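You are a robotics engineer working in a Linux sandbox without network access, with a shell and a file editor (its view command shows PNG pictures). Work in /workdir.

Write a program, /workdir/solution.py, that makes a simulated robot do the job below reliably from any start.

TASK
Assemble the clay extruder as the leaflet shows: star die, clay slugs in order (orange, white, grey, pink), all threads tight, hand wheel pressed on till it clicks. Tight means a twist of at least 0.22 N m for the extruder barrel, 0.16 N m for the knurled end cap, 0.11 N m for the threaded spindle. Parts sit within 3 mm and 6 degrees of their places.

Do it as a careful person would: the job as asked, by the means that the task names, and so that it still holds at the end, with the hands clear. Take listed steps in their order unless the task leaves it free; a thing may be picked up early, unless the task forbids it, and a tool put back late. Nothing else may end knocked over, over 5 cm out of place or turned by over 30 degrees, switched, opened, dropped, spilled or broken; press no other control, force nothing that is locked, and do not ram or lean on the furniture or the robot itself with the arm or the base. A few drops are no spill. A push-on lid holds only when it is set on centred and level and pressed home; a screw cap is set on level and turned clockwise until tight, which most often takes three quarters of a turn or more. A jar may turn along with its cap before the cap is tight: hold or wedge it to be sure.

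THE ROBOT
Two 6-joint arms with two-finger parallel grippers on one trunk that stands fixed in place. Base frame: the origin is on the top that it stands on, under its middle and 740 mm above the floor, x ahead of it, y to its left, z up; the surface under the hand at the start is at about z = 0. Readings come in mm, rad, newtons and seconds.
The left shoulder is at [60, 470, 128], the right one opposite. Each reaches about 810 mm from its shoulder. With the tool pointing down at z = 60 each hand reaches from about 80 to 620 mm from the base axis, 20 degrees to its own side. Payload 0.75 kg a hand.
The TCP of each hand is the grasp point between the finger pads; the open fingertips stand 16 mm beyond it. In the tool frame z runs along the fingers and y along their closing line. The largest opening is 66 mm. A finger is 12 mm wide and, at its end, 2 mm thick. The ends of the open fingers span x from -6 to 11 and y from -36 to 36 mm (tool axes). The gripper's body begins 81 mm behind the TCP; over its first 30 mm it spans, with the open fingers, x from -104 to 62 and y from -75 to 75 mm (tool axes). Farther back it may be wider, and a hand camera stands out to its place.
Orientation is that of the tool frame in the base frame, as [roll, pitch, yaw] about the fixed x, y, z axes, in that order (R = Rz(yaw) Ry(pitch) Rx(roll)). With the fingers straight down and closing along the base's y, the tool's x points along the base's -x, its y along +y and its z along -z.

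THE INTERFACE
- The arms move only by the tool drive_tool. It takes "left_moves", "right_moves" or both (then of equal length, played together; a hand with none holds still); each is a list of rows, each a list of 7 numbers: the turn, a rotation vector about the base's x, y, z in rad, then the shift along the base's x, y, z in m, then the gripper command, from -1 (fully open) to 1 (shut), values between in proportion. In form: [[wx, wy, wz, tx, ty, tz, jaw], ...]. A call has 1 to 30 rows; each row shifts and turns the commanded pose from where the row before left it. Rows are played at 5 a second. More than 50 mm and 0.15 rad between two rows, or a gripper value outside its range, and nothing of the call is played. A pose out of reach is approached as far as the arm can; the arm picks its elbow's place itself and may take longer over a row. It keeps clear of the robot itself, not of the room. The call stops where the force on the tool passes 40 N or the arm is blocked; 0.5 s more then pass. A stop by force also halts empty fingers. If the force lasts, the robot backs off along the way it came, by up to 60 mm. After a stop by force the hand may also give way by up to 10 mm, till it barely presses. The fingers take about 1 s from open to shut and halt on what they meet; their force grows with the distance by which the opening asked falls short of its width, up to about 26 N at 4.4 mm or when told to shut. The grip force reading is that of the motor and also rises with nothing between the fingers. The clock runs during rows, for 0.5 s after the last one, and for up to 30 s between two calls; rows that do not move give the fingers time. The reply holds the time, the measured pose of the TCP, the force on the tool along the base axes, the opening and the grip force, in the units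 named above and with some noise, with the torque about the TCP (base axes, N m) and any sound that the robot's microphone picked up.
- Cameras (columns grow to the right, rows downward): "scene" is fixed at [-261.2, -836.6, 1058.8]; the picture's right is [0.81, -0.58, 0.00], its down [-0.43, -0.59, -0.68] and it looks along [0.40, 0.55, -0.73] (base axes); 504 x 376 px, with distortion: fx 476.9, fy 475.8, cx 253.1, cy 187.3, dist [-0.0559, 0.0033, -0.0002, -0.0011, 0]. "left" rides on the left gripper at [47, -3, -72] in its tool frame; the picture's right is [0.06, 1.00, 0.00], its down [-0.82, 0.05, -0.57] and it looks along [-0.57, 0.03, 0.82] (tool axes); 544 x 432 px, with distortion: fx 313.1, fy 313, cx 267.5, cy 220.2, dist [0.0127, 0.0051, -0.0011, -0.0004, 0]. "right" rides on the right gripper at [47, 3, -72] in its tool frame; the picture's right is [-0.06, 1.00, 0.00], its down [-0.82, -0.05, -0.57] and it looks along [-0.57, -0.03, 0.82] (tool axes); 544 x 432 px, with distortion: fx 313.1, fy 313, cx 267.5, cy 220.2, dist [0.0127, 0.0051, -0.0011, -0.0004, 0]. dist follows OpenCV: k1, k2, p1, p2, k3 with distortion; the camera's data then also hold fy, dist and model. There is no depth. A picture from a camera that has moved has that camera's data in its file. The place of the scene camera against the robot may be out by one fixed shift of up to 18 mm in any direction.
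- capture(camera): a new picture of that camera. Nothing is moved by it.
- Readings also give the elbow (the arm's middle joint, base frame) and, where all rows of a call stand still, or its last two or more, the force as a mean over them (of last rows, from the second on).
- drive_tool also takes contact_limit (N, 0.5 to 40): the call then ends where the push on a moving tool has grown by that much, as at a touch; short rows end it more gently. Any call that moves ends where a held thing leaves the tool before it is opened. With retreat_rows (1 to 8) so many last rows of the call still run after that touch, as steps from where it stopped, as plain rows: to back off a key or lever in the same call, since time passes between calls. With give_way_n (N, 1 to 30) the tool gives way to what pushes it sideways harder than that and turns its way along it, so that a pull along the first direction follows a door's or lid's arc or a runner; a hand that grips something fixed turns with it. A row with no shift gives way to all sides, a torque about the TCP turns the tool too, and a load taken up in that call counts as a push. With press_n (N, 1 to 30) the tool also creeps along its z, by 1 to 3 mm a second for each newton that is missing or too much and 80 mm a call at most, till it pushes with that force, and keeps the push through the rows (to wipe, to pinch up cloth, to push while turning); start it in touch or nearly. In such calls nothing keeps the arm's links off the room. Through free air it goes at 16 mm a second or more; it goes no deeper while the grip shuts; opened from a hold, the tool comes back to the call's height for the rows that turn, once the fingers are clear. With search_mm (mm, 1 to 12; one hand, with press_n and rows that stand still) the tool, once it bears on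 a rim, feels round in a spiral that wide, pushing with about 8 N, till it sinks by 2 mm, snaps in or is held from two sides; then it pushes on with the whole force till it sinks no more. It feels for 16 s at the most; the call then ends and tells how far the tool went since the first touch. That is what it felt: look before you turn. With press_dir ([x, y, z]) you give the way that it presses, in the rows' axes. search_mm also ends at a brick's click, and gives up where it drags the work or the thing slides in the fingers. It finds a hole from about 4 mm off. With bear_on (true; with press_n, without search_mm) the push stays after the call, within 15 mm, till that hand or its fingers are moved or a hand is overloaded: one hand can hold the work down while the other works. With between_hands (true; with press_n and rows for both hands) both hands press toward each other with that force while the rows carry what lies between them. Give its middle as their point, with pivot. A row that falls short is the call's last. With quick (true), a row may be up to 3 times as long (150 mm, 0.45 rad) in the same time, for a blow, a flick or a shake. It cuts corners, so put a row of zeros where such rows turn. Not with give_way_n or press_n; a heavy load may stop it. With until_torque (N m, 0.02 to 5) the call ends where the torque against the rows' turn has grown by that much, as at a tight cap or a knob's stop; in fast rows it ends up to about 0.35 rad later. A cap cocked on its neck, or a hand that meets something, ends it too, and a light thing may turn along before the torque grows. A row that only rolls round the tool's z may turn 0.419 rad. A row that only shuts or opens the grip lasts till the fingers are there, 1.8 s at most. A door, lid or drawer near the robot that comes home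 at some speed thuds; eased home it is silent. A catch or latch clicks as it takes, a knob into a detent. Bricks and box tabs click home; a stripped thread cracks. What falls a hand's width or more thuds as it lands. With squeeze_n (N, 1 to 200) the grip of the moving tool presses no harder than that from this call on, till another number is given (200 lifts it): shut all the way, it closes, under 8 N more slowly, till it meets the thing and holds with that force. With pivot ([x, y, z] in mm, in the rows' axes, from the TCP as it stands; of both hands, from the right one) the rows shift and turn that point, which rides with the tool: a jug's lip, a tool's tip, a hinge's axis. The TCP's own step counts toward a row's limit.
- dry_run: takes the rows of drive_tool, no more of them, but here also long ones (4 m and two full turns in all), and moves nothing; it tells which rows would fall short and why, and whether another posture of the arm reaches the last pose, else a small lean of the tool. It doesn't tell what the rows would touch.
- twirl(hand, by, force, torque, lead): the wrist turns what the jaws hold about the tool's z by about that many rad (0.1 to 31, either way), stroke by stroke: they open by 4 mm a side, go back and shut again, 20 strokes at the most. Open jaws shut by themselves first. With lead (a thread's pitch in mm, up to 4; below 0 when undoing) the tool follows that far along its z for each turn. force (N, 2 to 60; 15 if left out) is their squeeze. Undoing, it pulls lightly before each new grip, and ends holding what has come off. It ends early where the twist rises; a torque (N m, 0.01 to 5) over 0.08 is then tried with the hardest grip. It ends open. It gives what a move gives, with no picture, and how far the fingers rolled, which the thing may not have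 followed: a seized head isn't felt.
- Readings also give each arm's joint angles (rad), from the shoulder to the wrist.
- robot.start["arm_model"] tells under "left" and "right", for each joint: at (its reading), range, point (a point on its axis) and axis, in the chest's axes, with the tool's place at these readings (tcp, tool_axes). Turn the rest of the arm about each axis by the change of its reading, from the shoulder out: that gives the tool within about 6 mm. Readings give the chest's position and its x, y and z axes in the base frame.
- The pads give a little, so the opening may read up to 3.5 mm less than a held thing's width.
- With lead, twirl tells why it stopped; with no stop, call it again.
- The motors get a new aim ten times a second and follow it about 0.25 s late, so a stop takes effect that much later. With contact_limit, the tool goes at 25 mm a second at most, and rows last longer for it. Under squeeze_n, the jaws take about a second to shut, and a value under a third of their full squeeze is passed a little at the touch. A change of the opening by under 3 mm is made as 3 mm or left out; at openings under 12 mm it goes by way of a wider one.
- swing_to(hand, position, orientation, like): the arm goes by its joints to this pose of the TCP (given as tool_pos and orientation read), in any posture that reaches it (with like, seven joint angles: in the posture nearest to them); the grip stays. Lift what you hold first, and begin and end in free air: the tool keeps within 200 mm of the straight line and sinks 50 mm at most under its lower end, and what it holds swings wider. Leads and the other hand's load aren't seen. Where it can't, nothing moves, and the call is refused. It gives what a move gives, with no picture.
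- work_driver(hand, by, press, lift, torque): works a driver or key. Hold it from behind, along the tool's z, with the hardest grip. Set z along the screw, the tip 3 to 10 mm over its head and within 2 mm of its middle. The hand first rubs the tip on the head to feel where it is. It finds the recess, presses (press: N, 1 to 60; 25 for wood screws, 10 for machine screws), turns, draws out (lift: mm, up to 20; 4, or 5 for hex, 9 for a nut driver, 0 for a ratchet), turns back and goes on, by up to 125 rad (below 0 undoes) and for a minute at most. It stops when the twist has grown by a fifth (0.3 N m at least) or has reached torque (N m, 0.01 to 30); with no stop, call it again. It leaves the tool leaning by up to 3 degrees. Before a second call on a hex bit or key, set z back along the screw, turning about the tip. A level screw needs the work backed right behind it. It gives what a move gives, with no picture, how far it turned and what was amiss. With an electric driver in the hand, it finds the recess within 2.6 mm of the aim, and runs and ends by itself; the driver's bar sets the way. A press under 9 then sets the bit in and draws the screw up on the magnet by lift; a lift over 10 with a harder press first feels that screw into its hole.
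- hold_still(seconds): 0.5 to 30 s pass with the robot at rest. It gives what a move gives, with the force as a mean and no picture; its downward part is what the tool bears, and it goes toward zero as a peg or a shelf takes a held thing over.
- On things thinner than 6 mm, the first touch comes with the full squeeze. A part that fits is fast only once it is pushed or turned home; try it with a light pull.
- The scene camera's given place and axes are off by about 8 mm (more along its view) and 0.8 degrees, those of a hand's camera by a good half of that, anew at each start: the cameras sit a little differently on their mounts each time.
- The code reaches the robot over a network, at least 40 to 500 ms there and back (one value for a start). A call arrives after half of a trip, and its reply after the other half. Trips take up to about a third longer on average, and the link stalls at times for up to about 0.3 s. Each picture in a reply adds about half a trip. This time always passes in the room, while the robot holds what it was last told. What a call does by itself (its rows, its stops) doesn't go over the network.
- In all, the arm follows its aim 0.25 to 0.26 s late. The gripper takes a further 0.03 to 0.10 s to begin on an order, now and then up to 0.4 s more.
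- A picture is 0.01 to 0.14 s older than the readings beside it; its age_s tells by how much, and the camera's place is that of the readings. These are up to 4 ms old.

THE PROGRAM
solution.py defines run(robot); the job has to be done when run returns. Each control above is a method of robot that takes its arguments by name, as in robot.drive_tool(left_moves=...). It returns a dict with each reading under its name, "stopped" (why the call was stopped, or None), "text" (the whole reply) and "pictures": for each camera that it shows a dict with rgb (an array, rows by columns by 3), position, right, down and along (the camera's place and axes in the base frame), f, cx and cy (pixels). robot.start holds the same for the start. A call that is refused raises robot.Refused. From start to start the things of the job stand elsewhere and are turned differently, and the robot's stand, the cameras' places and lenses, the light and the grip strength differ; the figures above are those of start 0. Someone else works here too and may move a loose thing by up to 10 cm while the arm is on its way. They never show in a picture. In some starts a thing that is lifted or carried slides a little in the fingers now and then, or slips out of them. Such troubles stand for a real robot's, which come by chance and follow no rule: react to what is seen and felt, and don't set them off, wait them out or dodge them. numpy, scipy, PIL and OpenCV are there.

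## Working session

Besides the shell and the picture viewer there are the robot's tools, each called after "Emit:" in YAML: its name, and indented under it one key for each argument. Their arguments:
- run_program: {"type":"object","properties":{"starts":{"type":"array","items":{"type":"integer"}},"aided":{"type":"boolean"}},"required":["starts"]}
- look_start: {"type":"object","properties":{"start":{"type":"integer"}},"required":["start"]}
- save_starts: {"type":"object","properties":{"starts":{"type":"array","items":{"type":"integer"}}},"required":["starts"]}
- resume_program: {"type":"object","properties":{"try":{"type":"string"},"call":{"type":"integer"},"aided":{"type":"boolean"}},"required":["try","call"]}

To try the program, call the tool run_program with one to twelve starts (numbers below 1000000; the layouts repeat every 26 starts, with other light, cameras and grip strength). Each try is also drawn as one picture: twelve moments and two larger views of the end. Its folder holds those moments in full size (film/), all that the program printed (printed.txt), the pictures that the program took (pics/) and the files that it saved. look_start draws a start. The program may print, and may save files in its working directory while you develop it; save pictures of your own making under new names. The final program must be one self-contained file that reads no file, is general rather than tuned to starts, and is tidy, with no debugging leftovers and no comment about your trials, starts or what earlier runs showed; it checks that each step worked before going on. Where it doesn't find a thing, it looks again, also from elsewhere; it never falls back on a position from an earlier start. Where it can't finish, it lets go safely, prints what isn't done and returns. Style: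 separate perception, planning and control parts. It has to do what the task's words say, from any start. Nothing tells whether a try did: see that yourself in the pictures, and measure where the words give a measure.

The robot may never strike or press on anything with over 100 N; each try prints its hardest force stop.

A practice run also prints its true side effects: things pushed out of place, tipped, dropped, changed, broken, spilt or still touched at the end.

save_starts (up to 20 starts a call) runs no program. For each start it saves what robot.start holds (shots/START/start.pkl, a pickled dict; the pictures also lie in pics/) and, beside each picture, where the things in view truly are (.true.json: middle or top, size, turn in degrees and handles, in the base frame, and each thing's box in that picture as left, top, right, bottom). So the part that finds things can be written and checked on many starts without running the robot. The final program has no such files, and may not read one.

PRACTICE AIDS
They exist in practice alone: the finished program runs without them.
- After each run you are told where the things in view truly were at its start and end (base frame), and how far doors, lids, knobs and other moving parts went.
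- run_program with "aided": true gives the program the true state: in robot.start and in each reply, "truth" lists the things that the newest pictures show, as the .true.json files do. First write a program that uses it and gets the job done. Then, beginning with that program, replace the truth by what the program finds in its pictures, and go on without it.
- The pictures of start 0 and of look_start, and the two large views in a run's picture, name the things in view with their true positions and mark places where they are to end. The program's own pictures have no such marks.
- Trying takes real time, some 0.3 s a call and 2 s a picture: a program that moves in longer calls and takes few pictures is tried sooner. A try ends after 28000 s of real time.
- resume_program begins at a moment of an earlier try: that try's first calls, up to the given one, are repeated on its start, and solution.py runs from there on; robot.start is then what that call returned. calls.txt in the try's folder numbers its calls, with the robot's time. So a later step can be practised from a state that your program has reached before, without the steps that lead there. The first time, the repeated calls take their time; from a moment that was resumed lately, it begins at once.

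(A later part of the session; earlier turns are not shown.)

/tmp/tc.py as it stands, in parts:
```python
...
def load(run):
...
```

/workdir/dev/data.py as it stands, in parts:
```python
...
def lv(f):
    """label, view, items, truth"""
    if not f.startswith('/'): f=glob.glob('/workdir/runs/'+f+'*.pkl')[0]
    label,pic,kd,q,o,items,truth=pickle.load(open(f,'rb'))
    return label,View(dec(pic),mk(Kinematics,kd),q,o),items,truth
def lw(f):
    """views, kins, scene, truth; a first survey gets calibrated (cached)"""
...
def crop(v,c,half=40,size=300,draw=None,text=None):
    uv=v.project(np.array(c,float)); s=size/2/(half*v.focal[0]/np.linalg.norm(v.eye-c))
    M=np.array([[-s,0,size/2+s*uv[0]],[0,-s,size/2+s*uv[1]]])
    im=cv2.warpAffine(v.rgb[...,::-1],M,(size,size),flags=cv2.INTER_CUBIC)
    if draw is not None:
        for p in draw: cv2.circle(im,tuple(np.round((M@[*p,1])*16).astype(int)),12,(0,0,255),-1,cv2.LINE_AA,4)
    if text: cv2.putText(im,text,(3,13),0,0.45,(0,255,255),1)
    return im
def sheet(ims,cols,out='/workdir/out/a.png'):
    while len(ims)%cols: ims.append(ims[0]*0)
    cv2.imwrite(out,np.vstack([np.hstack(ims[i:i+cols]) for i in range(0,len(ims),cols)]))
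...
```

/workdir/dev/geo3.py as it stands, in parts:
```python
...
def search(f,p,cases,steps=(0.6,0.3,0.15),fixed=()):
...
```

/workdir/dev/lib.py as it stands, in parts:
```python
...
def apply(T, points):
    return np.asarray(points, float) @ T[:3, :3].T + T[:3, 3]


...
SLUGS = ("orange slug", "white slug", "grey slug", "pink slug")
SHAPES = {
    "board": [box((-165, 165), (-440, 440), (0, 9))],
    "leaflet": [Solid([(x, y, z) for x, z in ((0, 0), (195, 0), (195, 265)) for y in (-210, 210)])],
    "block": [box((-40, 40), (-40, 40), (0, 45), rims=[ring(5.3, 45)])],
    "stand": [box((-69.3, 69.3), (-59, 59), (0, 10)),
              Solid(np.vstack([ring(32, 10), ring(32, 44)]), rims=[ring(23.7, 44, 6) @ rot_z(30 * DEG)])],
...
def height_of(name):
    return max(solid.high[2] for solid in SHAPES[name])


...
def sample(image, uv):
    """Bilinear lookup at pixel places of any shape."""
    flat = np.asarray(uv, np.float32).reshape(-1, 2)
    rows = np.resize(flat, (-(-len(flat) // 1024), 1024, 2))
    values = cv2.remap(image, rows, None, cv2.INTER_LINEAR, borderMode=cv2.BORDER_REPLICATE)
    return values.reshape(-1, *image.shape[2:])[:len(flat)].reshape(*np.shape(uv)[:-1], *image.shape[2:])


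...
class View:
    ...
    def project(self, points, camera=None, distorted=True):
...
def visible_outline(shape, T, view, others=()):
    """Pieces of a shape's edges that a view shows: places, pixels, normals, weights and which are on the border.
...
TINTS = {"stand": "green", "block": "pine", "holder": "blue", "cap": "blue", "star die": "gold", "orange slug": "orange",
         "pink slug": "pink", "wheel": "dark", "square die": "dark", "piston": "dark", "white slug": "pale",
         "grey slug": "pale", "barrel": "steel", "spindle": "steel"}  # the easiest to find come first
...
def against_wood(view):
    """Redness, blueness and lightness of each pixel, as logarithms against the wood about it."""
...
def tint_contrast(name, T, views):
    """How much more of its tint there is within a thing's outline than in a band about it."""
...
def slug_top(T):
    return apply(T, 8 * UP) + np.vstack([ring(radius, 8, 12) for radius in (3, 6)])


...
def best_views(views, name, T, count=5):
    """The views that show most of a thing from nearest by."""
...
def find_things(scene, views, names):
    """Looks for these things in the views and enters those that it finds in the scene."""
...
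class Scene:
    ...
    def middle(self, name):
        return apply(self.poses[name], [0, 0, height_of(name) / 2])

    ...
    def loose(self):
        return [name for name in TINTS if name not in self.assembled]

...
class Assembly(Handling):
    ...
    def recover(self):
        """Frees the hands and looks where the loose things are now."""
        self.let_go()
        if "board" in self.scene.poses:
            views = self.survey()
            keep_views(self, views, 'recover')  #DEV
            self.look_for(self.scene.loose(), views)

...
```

View /workdir/out/a.png

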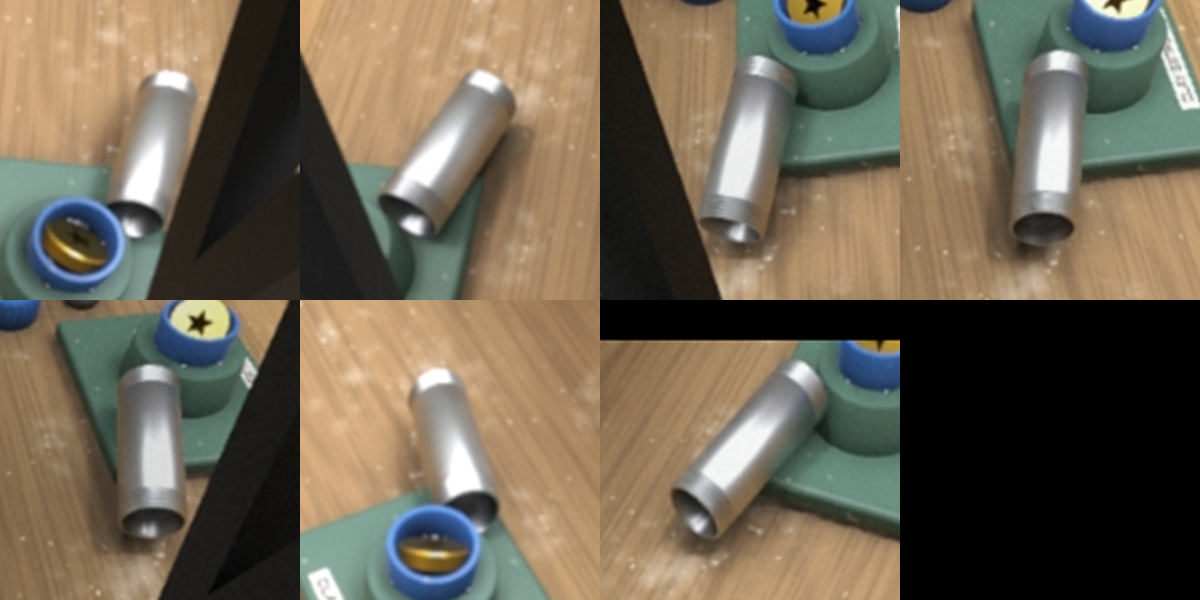

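```bash
cd /workdir/dev; cat > a4.py <<'E'
from data import *
views,kins,sc,truth=lw(sys.argv[1]); n=sys.argv[2]
sh=np.median([sc.middle(k)-truth[k]['centre'] for k in sc.poses if k in truth and k in TINTS],0)
c=np.array(truth[n]['centre'])+sh*[1,1,0]; print(c,truth[n]['tilt'])
sc.fits=[]; find_things(sc,views,sc.loose())
for name,T,q in sc.fits:
    if name==n: print(apply(T,[0,0,height_of(n)/2]),T[:3,2],'%.2f'%q, '%.2f'%tint_contrast(n,T,best_views(views,n,T)))
E
for w in 040 041 042; do python3 a4.py 040_start8/w$w barrel; done
```

```text
[261.62 -27.18  42.  ] 83
[265.45 -20.41  32.2 ] [ 0.07  0.99 -0.13] 0.22 0.52
[ 627.57 -422.88   16.99] [-0.99  0.11 -0.  ] 0.19 0.40
[ 645.87 -331.19   17.15] [0.86 0.5  0.  ] 0.16 0.35
[ 298.52 -283.21   26.07] [-0.6  0.8  0. ] 0.07 0.16
[ 310.82 -395.63   26.06] [-0.18  0.98 -0.  ] 0.05 0.16
[ 320.49 -342.74   26.08] [ 0.21  0.98 -0.  ] 0.05 0.19
[ 544.18 -406.74   47.58] [0. 0. 1.] 0.08 0.30
[ 566.09 -268.1    47.55] [0. 0. 1.] 0.00 -0.01
[ 270.36 -513.91   47.5 ] [0. 0. 1.] 0.05 0.21
[566.2  271.8   47.66] [0. 0. 1.] 0.00 -0.05
[ 387.53 -313.01   56.52] [0. 0. 1.] 0.00 0.02
[ 539.79 -349.97   47.49] [0. 0. 1.] 0.07 0.25
[261.55 -27.39  42.  ] 83
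[267.41  -2.6   31.78] [ 0.2   0.97 -0.12] 0.20 0.49
[ 626.49 -430.89   17.11] [-0.95  0.3  -0.  ] 0.14 0.30
[ 631.57 -431.35   17.02] [-0.66  0.76  0.  ] 0.06 0.19
[ 650.08 -334.38   17.08] [ 0.93  0.36 -0.  ] 0.15 0.40
[ 300.52 -277.85   26.31] [-0.72  0.69 -0.  ] 0.05 0.19
[ 324.19 -349.12   26.13] [0.15 0.99 0.  ] 0.06 0.20
[ 522.82 -230.56   47.5 ] [0. 0. 1.] 0.03 0.16
[ 394.43 -517.92   47.47] [0. 0. 1.] 0.05 0.29
[ 536.08 -386.46   47.55] [0. 0. 1.] 0.10 0.41
[ 259.18 -498.95   47.54] [0. 0. 1.] 0.04 0.15
[504.41 474.03  47.49] [0. 0. 1.] 0.05 0.22
[261.55 -27.39  42.  ] 83
[269.69  -7.37  32.08] [ 0.2   0.97 -0.12] 0.23 0.57
[ 641.89 -328.62   17.21] [0.8 0.6 0. ] 0.13 0.31
[ 626.07 -420.06   17.07] [ 0.94  0.34 -0.  ] 0.17 0.38
[ 298.81 -281.39   21.45] [-0.6   0.8   0.04] 0.06 0.20
[ 319.48 -398.69   25.57] [-0.08  0.99  0.12] 0.05 0.17
[ 308.78 -354.68   26.16] [0.2  0.98 0.  ] 0.02 0.10
[ 532.27 -422.29   47.57] [0. 0. 1.] 0.04 0.16
[328.21 -89.14  56.37] [0. 0. 1.] 0.03 0.22
[329.49  73.54  56.58] [0. 0. 1.] 0.04 0.21
[ 543.11 -366.41   47.57] [0. 0. 1.] 0.07 0.26
[502.31 487.09  47.46] [0. 0. 1.] 0.03 0.14
[ 406.14 -266.12  100.6 ] [0. 0. 1.] 0.00 0.01
```

```bash
cd /workdir/dev; cat > a5.py <<'E'
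import glob,re,pickle,os,sys
sys.path.insert(0,'.')
for d in sorted(glob.glob('/workdir/runs/0[3-9]*_start*')):
    if not os.path.exists(d+'/log.txt'): continue
    lines=open(d+'/log.txt').read().splitlines(); k=0; rec=sorted(glob.glob(d+'/w*recover.pkl'))
    for i,l in enumerate(lines):
        if l.startswith('TROUBLE'):
            m=re.search(r'the (\w+(?: slug| die)?) slipped out',l)
            if m and k<len(rec):
                try:
                    t=pickle.load(open(rec[k],'rb'))[4].get(m[1])
                except Exception as e: t=None
                prev=[x for x in lines[:i] if not x.startswith('    ')][-2:]
                print(os.path.basename(d),m[1],t and (t['centre'],t['tilt']),'| after:',' / '.join(p.strip()[:14] for p in prev))
            k+=1
E
python3 a5.py
```

```text
036_start9 star die ([314.0, -121.0, 59.0], 0) | after: in hand [-1.2  / set down star 
039_start1 barrel ([488.0, -451.0, 24.0], 80) | after: #254 drive_too / #254 HEARD thu
039_start1 barrel ([455.0, -399.0, 57.0], 180) | after: gripped 33.6 2 / #325 drive_too
039_start10 pink slug ([382.0, 177.0, 17.0], 0) | after: gripped 26.6 4 / #375 drive_too
039_start10 spindle ([522.0, -277.0, 18.0], 81) | after: gripped 27.0 2 / #600 drive_too
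039_start9 pink slug ([286.0, -155.0, 17.0], 0) | after: TRUTH MOVED ba / #43 drive_tool
040_start15 orange slug ([252.0, -86.0, 17.0], 0) | after: TRUTH MOVED ba / #44 drive_tool
040_start15 spindle ([439.0, -272.0, 68.0], 0) | after: gripped 26.7 2 / #554 drive_too
040_start20 wheel ([153.0, -2.0, 10.0], 0) | after: in hand [ 1.5  / #589 drive_too
040_start21 white slug ([230.0, -415.0, 17.0], 0) | after: gripped 26.7 3 / #418 drive_too
040_start3 star die ([239.0, 8.0, 14.0], 0) | after: gripped 33.5 1 / #163 drive_too
040_start8 barrel ([123.0, 93.0, 17.0], 90) | after: #48 drive_tool / #48 HEARD thud
```

```bash
cd /workdir/runs; grep -h "TRUTH MOVED" 03[5-9]*/log.txt 04*/log.txt -H | cut -c1-150 | sed 's/\/log.txt: *TRUTH MOVED//; s/\.0//g' | head -60
```

```text
036_start0 star die [302, -148, 76] 0 -> [301, -148, 59] 0 calls 174 175
036_start0 orange slug [309, -150, 162] 167 -> [300, -148, 71] 180 calls 360 361
036_start0 white slug [300, -146, 162] 1 -> [300, -146, 87] 1 calls 451 452
036_start0 grey slug [303, -144, 160] 3 -> [298, -145, 104] 3 calls 518 519
036_start0 pink slug [301, -145, 161] 2 -> [298, -145, 120] 2 calls 564 565
036_start0 piston [301, -147, 164] 5 -> [301, -148, 136] 0 calls 762 763
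036_start9 barrel [429, -23, 26] 90 -> [412, -33, 26] 90 calls 40 41
036_start9 barrel [412, -33, 26] 90 -> [408, -35, 26] 90 calls 41 42
036_start9 stand [300, -4, 31] 0 -> [297, -29, 31] 0 calls 56 57
036_start9 stand [297, -29, 31] 0 -> [301, -52, 31] 0 calls 57 58
036_start9 stand [301, -52, 31] 0 -> [308, -80, 31] 0 calls 58 59
036_start9 stand [308, -80, 31] 0 -> [314, -107, 31] 0 calls 59 60
036_start9 stand [314, -107, 31] 0 -> [315, -121, 31] 0 calls 60 61
036_start9 star die [315, -121, 76] 1 -> [314, -121, 59] 0 calls 256 257
039_start10 stand [348, -4, 31] 0 -> [335, -29, 31] 0 calls 58 59
039_start10 stand [335, -29, 31] 0 -> [323, -53, 31] 0 calls 59 60
039_start10 stand [323, -53, 31] 0 -> [314, -76, 31] 0 calls 60 61
039_start10 stand [314, -76, 31] 0 -> [305, -100, 31] 0 calls 61 62
039_start10 stand [305, -100, 31] 0 -> [297, -120, 31] 0 calls 62 63
039_start10 orange slug [297, 103, 17] 0 -> [233, 174, 17] 0 calls 159 160
039_start10 star die [297, -122, 76] 1 -> [297, -122, 59] 0 calls 175 176
039_start10 orange slug [297, -122, 164] 2 -> [299, -123, 72] 4 calls 309 310
039_start10 white slug [296, -122, 165] 2 -> [297, -123, 87] 0 calls 329 330
039_start10 grey slug [297, -123, 163] 2 -> [297, -122, 103] 0 calls 363 364
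039_start10 pink slug [297, -120, 166] 2 -> [297, -123, 119] 0 calls 443 444
039_start10 piston [298, -122, 166] 0 -> [297, -122, 136] 0 calls 464 465
039_start10 leaflet [644, 0, 133] 0 -> [645, 4, 133] 0 calls 584 611
039_start11 barrel [457, -16, 26] 90 -> [445, -17, 26] 90 calls 39 40
039_start11 stand [345, 63, 31] 0 -> [349, 43, 31] 0 calls 69 70
039_start11 stand [349, 43, 31] 0 -> [348, 21, 31] 0 calls 70 71
039_start11 stand [348, 21, 31] 0 -> [347, 17, 31] 0 calls 71 72
039_start11 stand [347, 17, 31] 0 -> [343, 14, 31] 0 calls 72 73
039_start11 stand [343, 14, 31] 0 -> [335, 17, 31] 0 calls 73 74
039_start11 stand [328, 8, 31] 0 -> [321, -14, 31] 0 calls 89 90
039_start11 stand [321, -14, 31] 0 -> [316, -38, 31] 0 calls 90 91
039_start11 stand [316, -38, 31] 0 -> [313, -62, 31] 0 calls 91 92
039_start11 stand [313, -62, 31] 0 -> [310, -88, 31] 0 calls 92 93
039_start11 stand [310, -88, 31] 0 -> [307, -115, 31] 0 calls 93 94
039_start11 stand [307, -115, 31] 0 -> [303, -140, 31] 0 calls 94 95
039_start11 star die [303, -140, 74] 6 -> [303, -140, 59] 0 calls 146 147
039_start12 stand [372, 5, 31] 0 -> [360, -20, 31] 0 calls 88 89
039_start12 stand [360, -20, 31] 0 -> [351, -38, 31] 0 calls 89 90
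039_start12 stand [351, -38, 31] 0 -> [342, -59, 31] 0 calls 90 91
039_start12 stand [342, -59, 31] 0 -> [334, -80, 31] 0 calls 91 92
039_start12 stand [334, -80, 31] 0 -> [326, -97, 31] 0 calls 92 93
039_start12 star die [314, -111, 77] 1 -> [316, -112, 59] 0 calls 224 225
039_start12 orange slug [316, -112, 164] 2 -> [317, -111, 71] 0 calls 329 330
039_start12 white slug [316, -111, 164] 2 -> [316, -112, 87] 0 calls 454 455
039_start12 grey slug [316, -112, 164] 2 -> [320, -115, 104] 4 calls 474 475
039_start12 grey slug [320, -115, 104] 4 -> [317, -112, 103] 0 calls 475 476
039_start12 pink slug [316, -112, 164] 2 -> [315, -111, 119] 0 calls 493 494
039_start12 piston [316, -112, 165] 1 -> [316, -111, 136] 0 calls 511 512
039_start2 barrel [385, 195, 26] 90 -> [395, 189, 26] 90 calls 40 41
039_start2 barrel [395, 189, 26] 90 -> [406, 182, 26] 90 calls 41 42
039_start3 stand [349, -4, 31] 0 -> [342, -25, 31] 0 calls 70 71
039_start3 stand [342, -25, 31] 0 -> [337, -47, 31] 0 calls 71 72
039_start3 stand [337, -47, 31] 0 -> [334, -71, 31] 0 calls 72 73
039_start3 stand [334, -71, 31] 0 -> [330, -97, 31] 0 calls 73 74
039_start3 stand [330, -97, 31] 0 -> [327, -123, 31] 0 calls 74 75
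039_start3 stand [327, -123, 31] 0 -> [324, -145, 31] 0 calls 75 76
```

```bash
cd /workdir/runs/040_start13; grep -v "^    fits" log.txt | awk '/DONE put the white/{f=1} f' | cut -c1-260 | head -24; grep -n "42 N" -B14 raw.txt | cut -c1-200 | head -30
```

```text
DONE put the white slug in
hover grey slug right [ 187.8 -335.4   77.6] tilt 1.1 yaw -144.0 seen [ 185.9 -336.9   -0.3] tilt 0.0 yaw 0.0 moved [-0.09 -0.23 -0.03] q 0.74 T[185, -338, 8] y99 t0 [0, 16]
    settle right 0 [-0.5  -2.55 -4.12] [-0.4   0.8   0.41 -0.04 -0.64 -0.05] [-1  1  1  1 -1 -1]
  #362 drive_tool {} STOPPED stopped in row 11 (right hand): the force on the tool passed its limit at 42 N (the readings are from after the stop); the commanded pose is now the measured one
TROUBLE put the grey slug in stopped in row 11 (right hand): the force on the tool passed its limit at 42 N (the readings are from after the stop); the commanded pose is now the measured one 
FOUND shift [ 0.07  1.58 -0.  ] stand q0.94 ; block q1.08 ; cap q0.96 ; pink slug q0.86 ; wheel q1.14 ; square die q0.94 ; piston q1.08 ; grey slug q0.64 ; spindle q0.37 
hover grey slug right [ 190.3 -336.1   78.1] tilt 0.3 yaw -143.8 seen [ 185.9 -336.7   -0.2] tilt 0.0 yaw 0.0 moved [-0.24 -0.27  0.15] q 0.76 T[185, -338, 8] y99 t0 [0, 16]
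    settle right 0 [ 0.76 -0.91  0.78] [-0.28 -0.06 -0.16 -0.11  0.4  -0.02] [-1  1  1  1 -1 -1]
    settle right 1 [-0.22  0.03 -0.32] [ 0.19 -0.12  0.19 -0.18 -0.29  0.1 ] [-1  1  1  1 -1 -1]
  gripped 26.4 4.0 held [ 1.6  0.1 20.8] tilt 0.3 yaw 179.8 T[185, -339, 8] y100 t0 [0, 16]
  in hand [-0.   0.2 19. ] tilt 1.3 yaw 179.8 [-0.02 -0.01 -1.  ] 0.65 opening 26.4 at [ 184.7 -338.8   45.3] tilt 1.8 yaw 36.4 T[184, -340, 54] y100 t0 [46, 62]
  in hand [ 0.3  0.1 18.6] tilt 2.0 yaw 179.9 [-0.03 -0.   -1.  ] 0.70 opening 26.4 at [ 240.6 -106.6  182.7] tilt 1.3 yaw 59.6 T[240, -108, 190] y123 t1 [182, 199]
  aim barrel [ 277.6 -129.8   63.4] tilt 0.0 yaw 89.7 moved [ 1.32  0.67 -0.6 ] 0.74 T[277, -131, 110] y-16 t0 [63, 158]
  in hand [ 0.5  0.1 18.5] tilt 2.5 yaw 179.9 [-0.04 -0.   -1.  ] 0.66 opening 26.4 at [ 276.9 -125.7  170. ] tilt 0.8 yaw 59.8 T[276, -127, 178] y124 t2 [169, 187]
    settle right 0 [-0.79  0.41 -1.23] [ 0.18  0.54 -0.51 -0.11  0.7   0.5 ] [-1  1  1  1 -1 -1]
    settle right 1 [ 1.12 -1.21  0.31] [-0.19 -0.28  0.32 -0.07 -0.31 -0.23] [-1  1  1  1 -1 -1]
    settle right 2 [-0.62  0.79  0.11] [ 0.09  0.2  -0.3   0.09  0.3   0.1 ] [-1  1  1  1 -1 -1]
    settle right 3 [ 0.1  -0.18 -0.28] [-0.07  0.09 -0.07  0.09  0.12  0.06] [-1  1  1  1 -1 -1]
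  lowered tool [ 277.4 -129.9  174.7] tilt 2.6 yaw -120.0 F [-0.6, 0.3, 1.4] M [-0.01, -0.04, -0.01] op 26.4
  TRUTH MOVED grey slug [277.0, -131.0, 164.0] 3 -> [279.0, -134.0, 104.0] 3 calls 416 417
  peek grey slug T[278, -132, 103] y127 t0 [95, 111]
  in tube grey slug [ 1.  0. -2.] 0.74
CHECKPOINT s08 call 420 t 911.9 cpu 40 23:15:25
DONE put the grey slug in
6363-left_grasp_force: 0.1
6364-left_joint angles: [-0.089, -0.344, 0.0, 1.744, 0.016, 1.716, -0.012]
6365-left_elbow: [15.0, 466.0, 430.8]
6366-right_tool_pos: [190.0, -338.0, 24.8]
6367-right_orientation: [-3.112, 0.008, -2.522]
6368-right_force: [-2.1, -0.6, 8.8]
6369-right_moment: [-0.13, -0.13, -0.04]
6370-right_gripper_width: 51.3
6371-right_grasp_force: 0.0
6372-right_joint angles: [0.826, -0.298, 0.0, 2.635, -0.042, 0.805, 0.234]
6373-right_elbow: [39.0, -493.2, 431.8]
6374-right joints allow a turn about the tool's z of: [2.793, -3.316]
6375-chest position: [-0.1, 0.0, 128.0]
6376-chest axes: [[1.0, 0.0, 0.0001], [0.0, 1.0, -0.0001], [-0.0001, 0.0001, 1.0]]
6377:stops so far: 1, the hardest at 42 N
6378:stopped in row 11 (right hand): the force on the tool passed its limit at 42 N (the readings are from after the stop); the commanded pose is now the measured one
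--
6388-left_joint angles: [-0.089, -0.344, 0.0, 1.744, 0.016, 1.716, -0.012]
6389-left_elbow: [15.0, 466.0, 430.8]
6390-right_tool_pos: [190.0, -337.8, 24.9]
6391-right_orientation: [-3.112, 0.008, -2.522]
6392-right_force: [1.1, 0.2, 0.7]
6393-right_mean force: [-0.22, -0.22, 0.8]
6394-right_moment: [0.02, 0.0, 0.01]
6395-right_gripper_width: 66.1
6396-right_grasp_force: 0.0
6397-right_joint angles: [0.826, -0.298, 0.0, 2.635, -0.042, 0.805, 0.234]
6398-right_elbow: [39.0, -493.2, 431.8]
6399-right joints allow a turn about the tool's z of: [2.793, -3.316]
6400-chest position: [-0.1, 0.0, 128.0]
```

```bash
cd /workdir/runs/040_start21; grep -v "^    " log.txt | awk '/DONE seat/{f=1} f' | cut -c1-240 | sed 's/; block.*star die/ star die/' | head -24; cat ../../dev/u1.py; ls w*
```

```text
DONE seat the die holder
relay star die tool [193.9 -53.   25.4] tilt 28.6 yaw 179.2 held [ 1.5  0.  18.5] tilt 0.0 yaw 180.0 58
hover star die left [167.  -51.1  69.3] tilt 27.8 yaw 179.0 seen [203.6 -53.9   4.9] tilt 18.0 yaw 179.2 moved [ 2.13 -0.71 -3.55] q 0.59 T[194, -56, 12] y126 t33 [-4, 29]
relay star die tool [202.7 -56.1  24.2] tilt 8.4 yaw 155.6 held [ 1.6  0.  19.4] tilt 12.0 yaw 180.0 58
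hover star die left [196.2 -59.8  78.5] tilt 8.4 yaw 156.0 seen [200.6 -53.8   0.3] tilt 0.0 yaw 0.0 moved [-3.    0.13 -4.59] q 0.65 T[194, -56, 12] y126 t33 [-4, 29]
TROUBLE put the star die in no hand can take the star die where it lies 
FOUND shift [ 3.92  4.38 -0.  ] stand q0.87  star die q0.81 ; orange slug q0.67 ; pink slug q0.74 !![-1.  3.  0.] at [512. -23.  17.]; wheel q1.24 !![-6. -0. -0.] at [387. 350.  19.]; square die q0.86 !![-6. -1. -
relay star die tool [193.  -53.6  24.9] tilt 28.6 yaw 178.8 held [ 1.5  0.  18.5] tilt 0.0 yaw 180.0 58
hover star die left [164.8 -53.5  71.9] tilt 28.0 yaw 178.5 seen [203.6 -53.7   5.1] tilt 17.6 yaw 179.3 moved [ 3.07 -0.11 -2.84] q 0.60 T[194, -56, 12] y126 t33 [-4, 29]
relay star die tool [202.8 -55.9  24.3] tilt 8.0 yaw 155.3 held [ 1.6  0.  19.4] tilt 12.0 yaw 180.0 58
hover star die left [197.9 -61.8  78.8] tilt 8.0 yaw 155.5 seen [200.5 -53.9   0.2] tilt 0.0 yaw 0.0 moved [-3.11 -0.15 -4.85] q 0.64 T[194, -56, 12] y126 t33 [-4, 29]
TROUBLE put the star die in no hand can take the star die where it lies 
FOUND shift [4.85 4.68 0.  ] stand q0.87  star die q0.79 ; orange slug q0.72 ; pink slug q0.79 ; wheel q1.20 !![-7. -1.  0.] at [387. 350.  19.]; square die q0.89 !![-7. -1. -0.] at [291. 336.  14.]; piston q1.03 
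relay star die tool [193.  -53.4  25. ] tilt 28.1 yaw 179.2 held [ 1.5  0.  18.5] tilt 0.0 yaw 180.0 58
hover star die left [166.2 -50.6  70.3] tilt 27.9 yaw 178.6 seen [203.3 -53.7   4.8] tilt 17.5 yaw 179.2 moved [ 2.89 -0.18 -3.17] q 0.57 T[194, -56, 12] y126 t33 [-4, 29]
relay star die tool [202.6 -56.   24.1] tilt 8.1 yaw 155.7 held [ 1.6  0.  19.4] tilt 12.0 yaw 180.0 58
hover star die left [196.2 -62.2  80.2] tilt 8.4 yaw 156.2 seen [200.3 -53.7   0.1] tilt 0.0 yaw 0.0 moved [-3.04 -0.01 -4.7 ] q 0.65 T[194, -56, 12] y126 t33 [-4, 29]
TROUBLE put the star die in no hand can take the star die where it lies 
FOUND shift [ 4.48  4.35 -0.  ] stand q0.87  star die q0.76 ; orange slug q0.65 ; pink slug q0.70 ; wheel q1.20 !![-6. -0.  0.] at [387. 350.  19.]; square die q0.92 !![-7. -1. -0.] at [291. 336.  14.]; piston q1.
relay star die tool [193.2 -53.6  25.2] tilt 27.3 yaw 179.4 held [ 1.5  0.  18.5] tilt 0.0 yaw 180.0 58
hover star die left [167.6 -51.4  71.7] tilt 27.1 yaw 179.1 seen [203.4 -53.9   4.9] tilt 17.5 yaw 179.2 moved [ 2.97 -0.04 -3.2 ] q 0.65 T[194, -56, 12] y126 t33 [-4, 29]
relay star die tool [202.7 -56.1  24.2] tilt 8.0 yaw 155.8 held [ 1.6  0.  19.4] tilt 12.0 yaw 180.0 58
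hover star die left [195.7 -61.6  78.1] tilt 8.1 yaw 155.8 seen [200.6 -53.7   0.3] tilt 0.0 yaw 0.0 moved [-2.79  0.12 -4.63] q 0.64 T[194, -56, 12] y126 t33 [-4, 29]
TROUBLE put the star die in no hand can take the star die where it lies 
from tp import *
from collections import Counter
def why(run,name):
    f='/workdir/runs/%s/w001_survey.pkl'%run
    d,chk=pickle.load(open(f[:-4]+'.sc2','rb')); sc=Scene(); sc.__dict__.update(d)
    start=pickle.load(open(f,'rb'))[0]; kins={k:Kinematics(k,start) for k in SIDES}
    try: g=plan_relay(sc,list(kins.values()),kins['right'],name); print('at first ok')
    except Trouble: print('not at first')
    simulate(sc,kins)
    print(run,{n:T[:3,3].round().tolist() for n,T in sc.poses.items() if n not in sc.assembled}, sc.poses[name][:3,2],sc.top(name))
    for held,poor in holds(name):
      if poor>0.1: continue
      c=Counter(); best=''
      for k in kins.values():
        for spin in range(0,360,6):
            tool=sc.poses[name]@pose(R=rot_z(spin*DEG))@inverse(held)
            if lean_of(tool)>MOST_LEAN: continue
            q=k.joints(tool)
            if k.ease(q)<=0: c['reach']+=1; continue
            r=sc.room(k,q,hand_spheres(40),[name])
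            if r[1]<1.5: c['table']+=1
            elif r[0]<3: c[min(sc.poses,key=lambda n:sc.room(k,q,hand_spheres(40),[m for m in sc.poses if m!=n])[0])]+=1
            elif least_gap(sc,k,tool,hand_spheres(40),[name],-HOVER*tool[:3,2]) is None: c['way in']+=1
            else: c['ok']+=1; best=plan_place(sc,k,name,held,kins['right'],'lying') is not None, plan_place(sc,k,name,held,kins['right'],'standing') is not None
      c.pop('reach',0); c.pop('table',0)
      if c: print('  ',held[:3,3].round(),dict(c),best)
for a in sys.argv[1:]: why(*a.split(':'))
w001_survey.pkl
w009_near.pkl
w021_recover.pkl
w024_recover.pkl
w027_recover.pkl
w030_recover.pkl
w060_recover.pkl
```

```bash
cd /workdir/dev; ls ../runs/040_start21 | grep star | head -14; cat > a6.py <<'E'
from data import *
ims=[]
for f in sys.argv[2:]:
    l,v,items,t=lv(sys.argv[1]+'/'+f); n,T=items[0]
    uv=visible_outline(SHAPES[n],T,v)[1]; c=apply(T,[0,0,height_of(n)/2]); half=max(30,height_of(n)*.7)
    ims+=[crop(v,c,half,300,text=f+l),crop(v,c,half,300,draw=uv)]
sheet(ims,4)
E
python3 a6.py 040_start21 v019 v020 v031 v032
```

```text
v019_hover_star_die.pkl
v020_hover_star_die.pkl
v022_hover_star_die.pkl
v023_hover_star_die.pkl
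v025_hover_star_die.pkl
v026_hover_star_die.pkl
v028_hover_star_die.pkl
v029_hover_star_die.pkl
v031_hover_star_die.pkl
v032_held_star_die.pkl
v033_held_star_die.pkl
v034_hover_star_die.pkl
v035_held_star_die.pkl
v036_held_star_die.pkl
```

View /workdir/out/a.png

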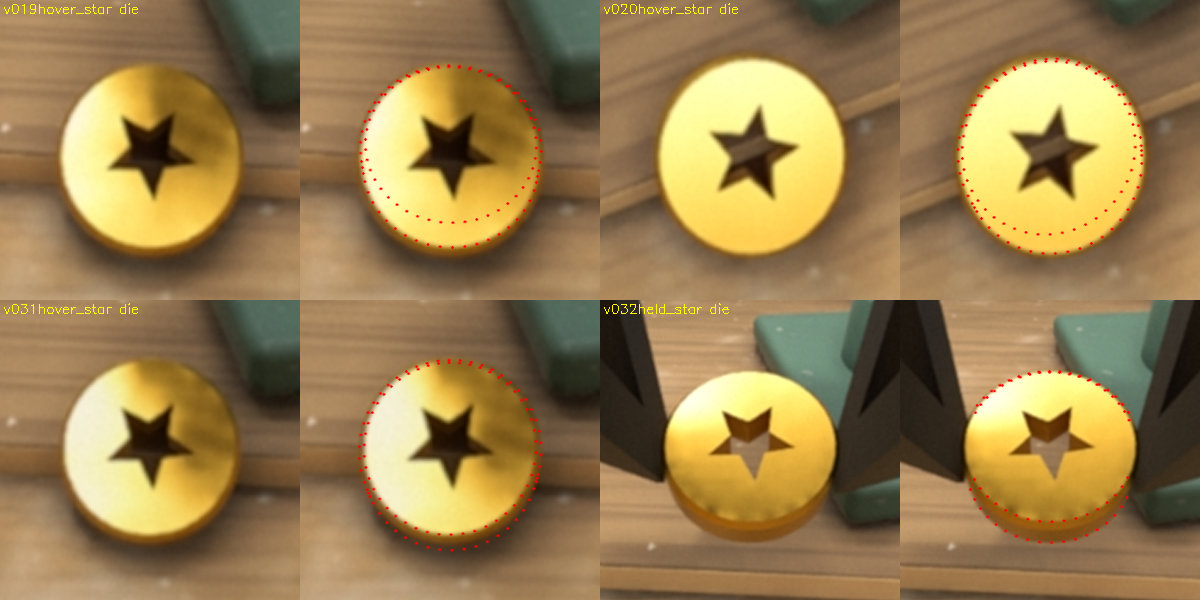

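```bash
cd /workdir/runs; for r in 040_start18 040_start3 040_start13 040_start20 040_start16 040_start21; do echo $r; grep -v "^    " $r/log.txt | grep -A6 "set down spindle standing" | grep "aim block\|in hand\|pressed\|lowered\|TROUBLE" | cut -c1-200| sed 's/M \[.*//' ; done
```

```text
040_start18
  in hand [-68.5   0.6  56. ] tilt 54.7 yaw 179.0 [ 0.82 -0.01 -0.58] 0.63 opening 26.9 at [ 407.7 -333.4   75.4] tilt 0.8 yaw 90.8 T[405, -339, 130] y90 t1 [76, 184]
  aim block [ 451.5 -337.8    8.3] tilt 0.0 yaw 2.2 moved [-1.58 -1.42  0.03] 0.69 T[449, -344, 32] y-88 t0 [9, 54]
  in hand [-69.1   0.7  55.5] tilt 55.2 yaw 179.1 [ 0.82 -0.01 -0.57] 0.67 opening 26.9 at [ 451.6 -335.1   65.4] tilt 0.7 yaw 90.8 T[448, -342, 120] y90 t0 [66, 174]
  lowered tool [ 451.9 -331.9  145.2] tilt 55.1 yaw -90.3 F [0.8, -0.1, 0.1] 
  pressed [ 451.4 -338.8   53.4] tilt 0.1 yaw 90.5 tool [ 451.5 -332.7  141.8] tilt 55.2 yaw -90.7 F [-0.37, 0.65, 3.22] 
TROUBLE screw the spindle tight the spindle does not go into the block 
  in hand [-68.8   0.6  55.9] tilt 54.9 yaw 179.1 [ 0.82 -0.01 -0.57] 0.62 opening 26.9 at [ 407.1 -334.5   76.5] tilt 0.3 yaw 90.4 T[403, -340, 131] y89 t0 [77, 185]
  aim block [ 450.9 -338.     8.3] tilt 0.0 yaw 2.2 moved [-0.57 -0.21 -0.  ] 0.66 T[449, -344, 32] y-88 t0 [9, 54]
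  in hand [-68.8   0.8  55.9] tilt 54.9 yaw 179.1 [ 0.82 -0.01 -0.57] 0.67 opening 26.9 at [ 448.9 -339.    66.3] tilt 0.4 yaw 90.7 T[445, -345, 121] y90 t0 [67, 175]
  lowered tool [ 451.1 -331.3  144.9] tilt 55.0 yaw -90.5 F [0.4, 0.1, 0.2] 
  pressed [ 451.5 -338.6   13.4] tilt 0.5 yaw 90.7 tool [ 450.6 -332.3  101.8] tilt 55.0 yaw -91.3 F [0.95, 1.34, 3.16] 
040_start3
  in hand [-66.9   2.7  65.4] tilt 54.9 yaw 178.9 [ 0.82 -0.03 -0.57] 0.73 opening 26.9 at [ 472.6 -241.8   68.7] tilt 0.8 yaw -43.7 T[474, -238, 123] y-46 t1 [69, 178]
  aim block [ 438.6 -273.7    8.2] tilt 0.0 yaw 0.1 moved [-0.4  -0.42 -0.07] 0.86 T[441, -271, 32] y-90 t0 [9, 54]
  in hand [-67.1   2.8  65.2] tilt 55.1 yaw 178.9 [ 0.82 -0.03 -0.57] 0.74 opening 26.9 at [ 438.6 -274.5   61.6] tilt 0.5 yaw -43.5 T[440, -271, 116] y-46 t0 [62, 170]
  lowered tool [ 448.5 -283.9  148.3] tilt 55.1 yaw 133.2 F [1.7, 0.7, 0.4] 
  pressed [ 437.6 -274.    53.4] tilt 0.4 yaw -43.5 tool [ 448.4 -285.1  145.7] tilt 55.4 yaw 133.8 F [0.74, 0.56, 2.76] 
TROUBLE screw the spindle tight the spindle does not go into the block 
  in hand [-67.1   2.4  65.2] tilt 55.1 yaw 178.9 [ 0.82 -0.03 -0.57] 0.74 opening 26.9 at [ 472.6 -243.6   76.4] tilt 0.6 yaw -43.5 T[474, -241, 131] y-46 t1 [77, 185]
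  aim block [ 438.6 -273.8    8.1] tilt 0.0 yaw 0.1 moved [ 0.01 -0.13 -0.17] 0.85 T[441, -271, 32] y-90 t0 [9, 54]
  in hand [-67.2   2.5  65.1] tilt 55.2 yaw 178.9 [ 0.82 -0.03 -0.57] 0.75 opening 26.9 at [ 438.3 -272.    64.2] tilt 0.2 yaw -43.4 T[440, -269, 119] y-46 t0 [65, 173]
  lowered tool [ 449.6 -284.2  149.3] tilt 55.1 yaw 133.5 F [0.1, 1.3, -0.3] 
  pressed [ 437.9 -273.4   13.4] tilt 0.6 yaw -43.5 tool [ 448.9 -284.7  105.6] tilt 55.6 yaw 134.0 F [0.65, -0.02, 2.75] 
040_start13
  in hand [-69.5  -2.5  64.4] tilt 54.9 yaw 179.9 [ 0.82  0.03 -0.58] 0.75 opening 27.0 at [ 477.3 -292.    85.4] tilt 1.2 yaw -46.4 T[477, -294, 140] y-32 t1 [85, 194]
  aim block [ 441.2 -318.5    8. ] tilt 0.0 yaw 0.0 moved [-0.13 -0.2  -0.06] 0.86 T[441, -321, 32] y-90 t0 [9, 54]
  in hand [-69.5  -2.6  64.3] tilt 54.9 yaw 179.9 [ 0.82  0.03 -0.58] 0.76 opening 27.0 at [ 439.1 -317.3   61.3] tilt 1.2 yaw -45.2 T[439, -320, 116] y-31 t1 [61, 170]
  lowered tool [ 449.5 -327.   149.8] tilt 55.0 yaw 137.1 F [-0.7, 0.6, -0.7] 
  pressed [ 441.6 -318.5   13.7] tilt 0.2 yaw -45.8 tool [ 450.4 -327.9  107.5] tilt 55.0 yaw 136.5 F [1.01, -0.36, 3.53] 
040_start20
  in hand [-37.4   0.2  42.5] tilt 55.3 yaw -179.6 [ 0.82 -0.   -0.57] 0.65 opening 9.0 at [ 480.9 -240.6   87.1] tilt 0.2 yaw -44.1 T[479, -238, 142] y11 t0 [88, 196]
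  aim block [ 442.4 -273.1    7.9] tilt 0.0 yaw -0.3 moved [-0.67 -0.99 -0.49] 0.83 T[441, -271, 32] y-90 t0 [9, 54]
  in hand [-37.4   0.1  42.4] tilt 55.3 yaw -179.3 [ 0.82 -0.   -0.57] 0.70 opening 9.0 at [ 440.6 -273.6   59.3] tilt 0.9 yaw -44.7 T[439, -271, 114] y11 t1 [60, 168]
  lowered tool [ 451.5 -282.6  109.7] tilt 55.5 yaw 135.1 F [-0.5, -0.9, -0.1] 
  pressed [ 441.3 -274.6   13.4] tilt 0.4 yaw -44.9 tool [ 451.1 -284.4   68.2] tilt 55.6 yaw 135.6 F [-0.13, -0.22, 3.28] 
040_start16
  in hand [-69.7   1.4  64.5] tilt 55.2 yaw 179.7 [ 0.82 -0.02 -0.57] 0.75 opening 27.2 at [ 466.4 -238.7   68.6] tilt 0.3 yaw -44.3 T[473, -237, 123] y-45 t0 [69, 177]
  aim block [ 433.3 -273.5    8.2] tilt 0.0 yaw -0.2 moved [-0.71 -1.88 -0.09] 0.86 T[441, -272, 32] y-90 t0 [9, 54]
  in hand [-69.9   1.4  64.6] tilt 55.3 yaw 179.8 [ 0.82 -0.02 -0.57] 0.79 opening 27.2 at [ 434.6 -273.6   62.4] tilt 0.5 yaw -44.2 T[442, -272, 116] y-44 t0 [62, 171]
  lowered tool [ 443.1 -283.6  150.2] tilt 55.4 yaw 134.3 F [1.1, 0.6, -0.5] 
  pressed [ 433.4 -272.3   13.5] tilt 1.1 yaw -44.5 tool [ 442.7 -283.3  107.6] tilt 55.9 yaw 135.2 F [0.07, 0.31, 3.32] 
040_start21
  in hand [-37.3   0.1  42.9] tilt 54.2 yaw -178.1 [ 0.81 -0.   -0.59] 0.71 opening 8.7 at [ 468.4 -229.4   86.3] tilt 0.5 yaw -47.4 T[463, -235, 140] y7 t0 [86, 194]
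  aim block [ 432.7 -260.2    8.2] tilt 0.0 yaw -0.8 moved [-0.11 -0.09 -0.38] 0.91 T[427, -266, 32] y-92 t0 [9, 54]
  in hand [-37.4   0.1  42.9] tilt 54.2 yaw -178.3 [ 0.81 -0.   -0.58] 0.71 opening 8.7 at [ 433.  -259.2   60.9] tilt 0.4 yaw -45.9 T[427, -264, 115] y9 t0 [61, 169]
  lowered tool [ 441.9 -269.4  110.8] tilt 54.3 yaw 134.7 F [-0.2, -0.9, -1.0] 
  pressed [ 433.5 -261.1   14.2] tilt 0.3 yaw -45.9 tool [ 442.7 -270.4   69.6] tilt 54.4 yaw 135.1 F [0.5, 0.2, 3.79] 
```

```bash
cd /workdir/dev; cat > a7.py <<'E'
from data import *
for d in sorted(glob.glob('/workdir/runs/03[6-9]_start*')+glob.glob('/workdir/runs/040_start*')):
    row=[]
    for n in SLUGS[:3]:
        fs=sorted(glob.glob(d+'/v*aim_%s.pkl'%n.replace(' ','_')))
        if not fs: break
        l,v,items,t=lv(fs[-1]); T=items[0][1]
        uv=v.project(slug_top(T)); rgb=np.median(sample(v.smooth,uv),0); aw=np.median(sample(against_wood(v),uv),0)
        bg=np.median(v.smooth[v.open_area>0][:,1])
        row.append((rgb,aw,bg))
    if len(row)==3:
        g=[np.log(r[0][1]+6)-np.log(r[2]+6) for r in row]; rr=[np.log(r[0][0]+6)-np.log(r[2]+6) for r in row]
        print(os.path.basename(d).ljust(12),[int(r[0][1]) for r in row],[int(r[2]) for r in row],'vs orange %.2f %.2f'%(g[1]-g[0],g[2]-g[0]),'red %.2f %.2f'%(rr[1]-rr[0],rr[2]-rr[0]),'vs wood %.2f %.2f'%(row[1][1][2],row[2][1][2]))
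E
python3 a7.py
```

```text
036_start0   [80, 173, 109] [134, 143, 139] vs orange 0.67 0.26 red 0.19 -0.23 vs wood 0.21 -0.25
039_start10  [82, 154, 102] [122, 124, 127] vs orange 0.58 0.17 red 0.12 -0.30 vs wood 0.14 -0.28
039_start12  [102, 173, 144] [151, 149, 161] vs orange 0.52 0.27 red 0.07 -0.19 vs wood 0.11 -0.19
039_start6   [109, 185, 121] [155, 144, 139] vs orange 0.58 0.20 red 0.11 -0.27 vs wood 0.18 -0.22
040_start13  [96, 191, 131] [135, 151, 148] vs orange 0.55 0.21 red 0.09 -0.26 vs wood 0.17 -0.22
040_start15  [93, 195, 109] [129, 149, 124] vs orange 0.56 0.18 red 0.10 -0.29 vs wood 0.21 -0.24
040_start16  [75, 158, 98] [109, 125, 114] vs orange 0.57 0.20 red 0.10 -0.27 vs wood 0.15 -0.26
040_start18  [89, 157, 111] [133, 129, 132] vs orange 0.57 0.22 red 0.09 -0.26 vs wood 0.28 -0.18
040_start20  [75, 152, 95] [134, 140, 131] vs orange 0.62 0.24 red 0.13 -0.25 vs wood 0.15 -0.28
040_start21  [89, 182, 119] [127, 145, 130] vs orange 0.55 0.24 red 0.09 -0.23 vs wood 0.17 -0.17
040_start3   [73, 158, 92] [125, 147, 133] vs orange 0.57 0.15 red 0.08 -0.33 vs wood 0.17 -0.31
```

```bash
cd /workdir/dev; cp -r src src_ctx8a; cat ed.py; grep -n "inside_board\|off_board" src/*.py | cut -c1-150; cat td.py
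```

```text
def sub(f,a,b,c=1):
    f='/workdir/dev/src/'+[x for x in __import__('os').listdir('/workdir/dev/src') if x.startswith(f)][0] if f.isdigit() else f
    s=open(f).read(); assert a in s,(f,a); open(f,'w').write(s.replace(a,b,c))
def cut(f,a,b,new):
    """replace from a up to (not including) b"""
    f='/workdir/dev/src/'+[x for x in __import__('os').listdir('/workdir/dev/src') if x.startswith(f)][0] if f.isdigit() else f
    s=open(f).read(); i=s.index(a); j=s.index(b,i+1) if b else len(s); open(f,'w').write(s[:i]+new+s[j:])
src/50_find.py:214:    level, at_edge = scene.level(middle, name), abs(scene.inside_board(middle)) < width / 2 + 3
src/50_find.py:226:            R = turn_onto(np.array([1.0, 0, 0]), scene.off_board(middle)) @ rot_y(slope * DEG)
src/60_plan.py:74:    def inside_board(self, point):
src/60_plan.py:78:    def off_board(self, point):
src/60_plan.py:90:        return BOARD[2] if self.inside_board(point) > 0 else 0.0
src/60_plan.py:303:        if max(far) < 600 and abs(scene.inside_board(point)) > radius + 14:
src/60_plan.py:393:        if can_build(scene, kin, goal, 15) and scene.inside_board(there) > -5:
src/60_plan.py:399:                    + max(0.0, 30 - fixed) / 10 + max(0.0, 10 - scene.inside_board(there)) / 10)
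from data import *
from multiprocessing import Pool
cv2.setNumThreads(1)
def check(sc,truth,names):
    names=[n for n in names if n in truth]
    d={n:sc.middle(n)-truth[n]['centre'] for n in names if n in sc.poses}
    sh=np.median(list(d.values()),0)*[1,1,0]; o=[]
    for n in names:
        if n not in d: o.append(n+' MISSING'); continue
        e=d[n]-sh; t=np.degrees(tilt_of(sc.poses[n])); tt=truth[n]['tilt']; bad=np.linalg.norm(e)>9 or min(abs(t-tt),abs(180-t-tt))>6
        if bad or sc.quality.get(n,1)<LOW: o.append('%s%s q%.2f %s'%('!!' if bad else '',n,sc.quality.get(n,0),'%s t%d/%d'%(np.round(e),t,tt) if bad else ''))
    return '; '.join(o)
LOW=0.4
def setup(f):
    V,k,sc,truth=lw(f)
    if f.endswith('survey.pkl'): sc.poses['board']=find_board(sc.specks,V)
    if 'leaflet' not in sc.poses:
        l=find_leaflet(V)
        if l is not None: sc.poses['leaflet']=l
    sc.quality={}
    return V,sc,truth
def rivals(sc,truth):
    o={}
    for n,T,q in sc.fits:
        m=apply(T,[0,0,height_of(n)/2]); near=min(truth,key=lambda k:np.linalg.norm(m-truth[k]['centre'])); d=np.linalg.norm(m-truth[near]['centre'])
        if (d>20 or TINTS.get(near)!=TINTS[n]) and q>0.35: o[n]=max(o.get(n,(0,)),(round(q,2),near if d<40 else str(np.round(m))))
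    return ' RIVALS '+' '.join('%s %s %s,'%(n,*v) for n,v in o.items()) if o else ''
def one(f):
    V,sc,truth=setup(f); t1=time.time(); names=sc.loose()
    for n in names:
        if n!='stand' or not sc.assembled: sc.poses.pop(n,None)
    find_things(sc,V,names); t2=time.time(); sc.clutter=find_clutter(sc,V)
    pickle.dump(sc.__dict__,open(f[:-4]+'.sc','wb'))
    return '%s %.0fs %s %s c%d'%(f[14:].split('_s')[0]+'_'+f.split('start')[1][:-4].replace('_again','').replace('_survey',''),t2-t1,check(sc,truth,names)+rivals(sc,truth),np.abs(np.diff(sc.__dict__.get('lights',[0,0]))),len(sc.clutter)//3)
if __name__=='__main__':
    fs=[f for a in sys.argv[1:] for f in sorted(glob.glob('/workdir/runs/'+a+'*.pkl')) if 'near' not in f and '/w0' in f or '/w1' in f and 'near' not in f]
    with Pool(2) as p:
        for r in p.imap(one,fs): print(r,flush=True)
```

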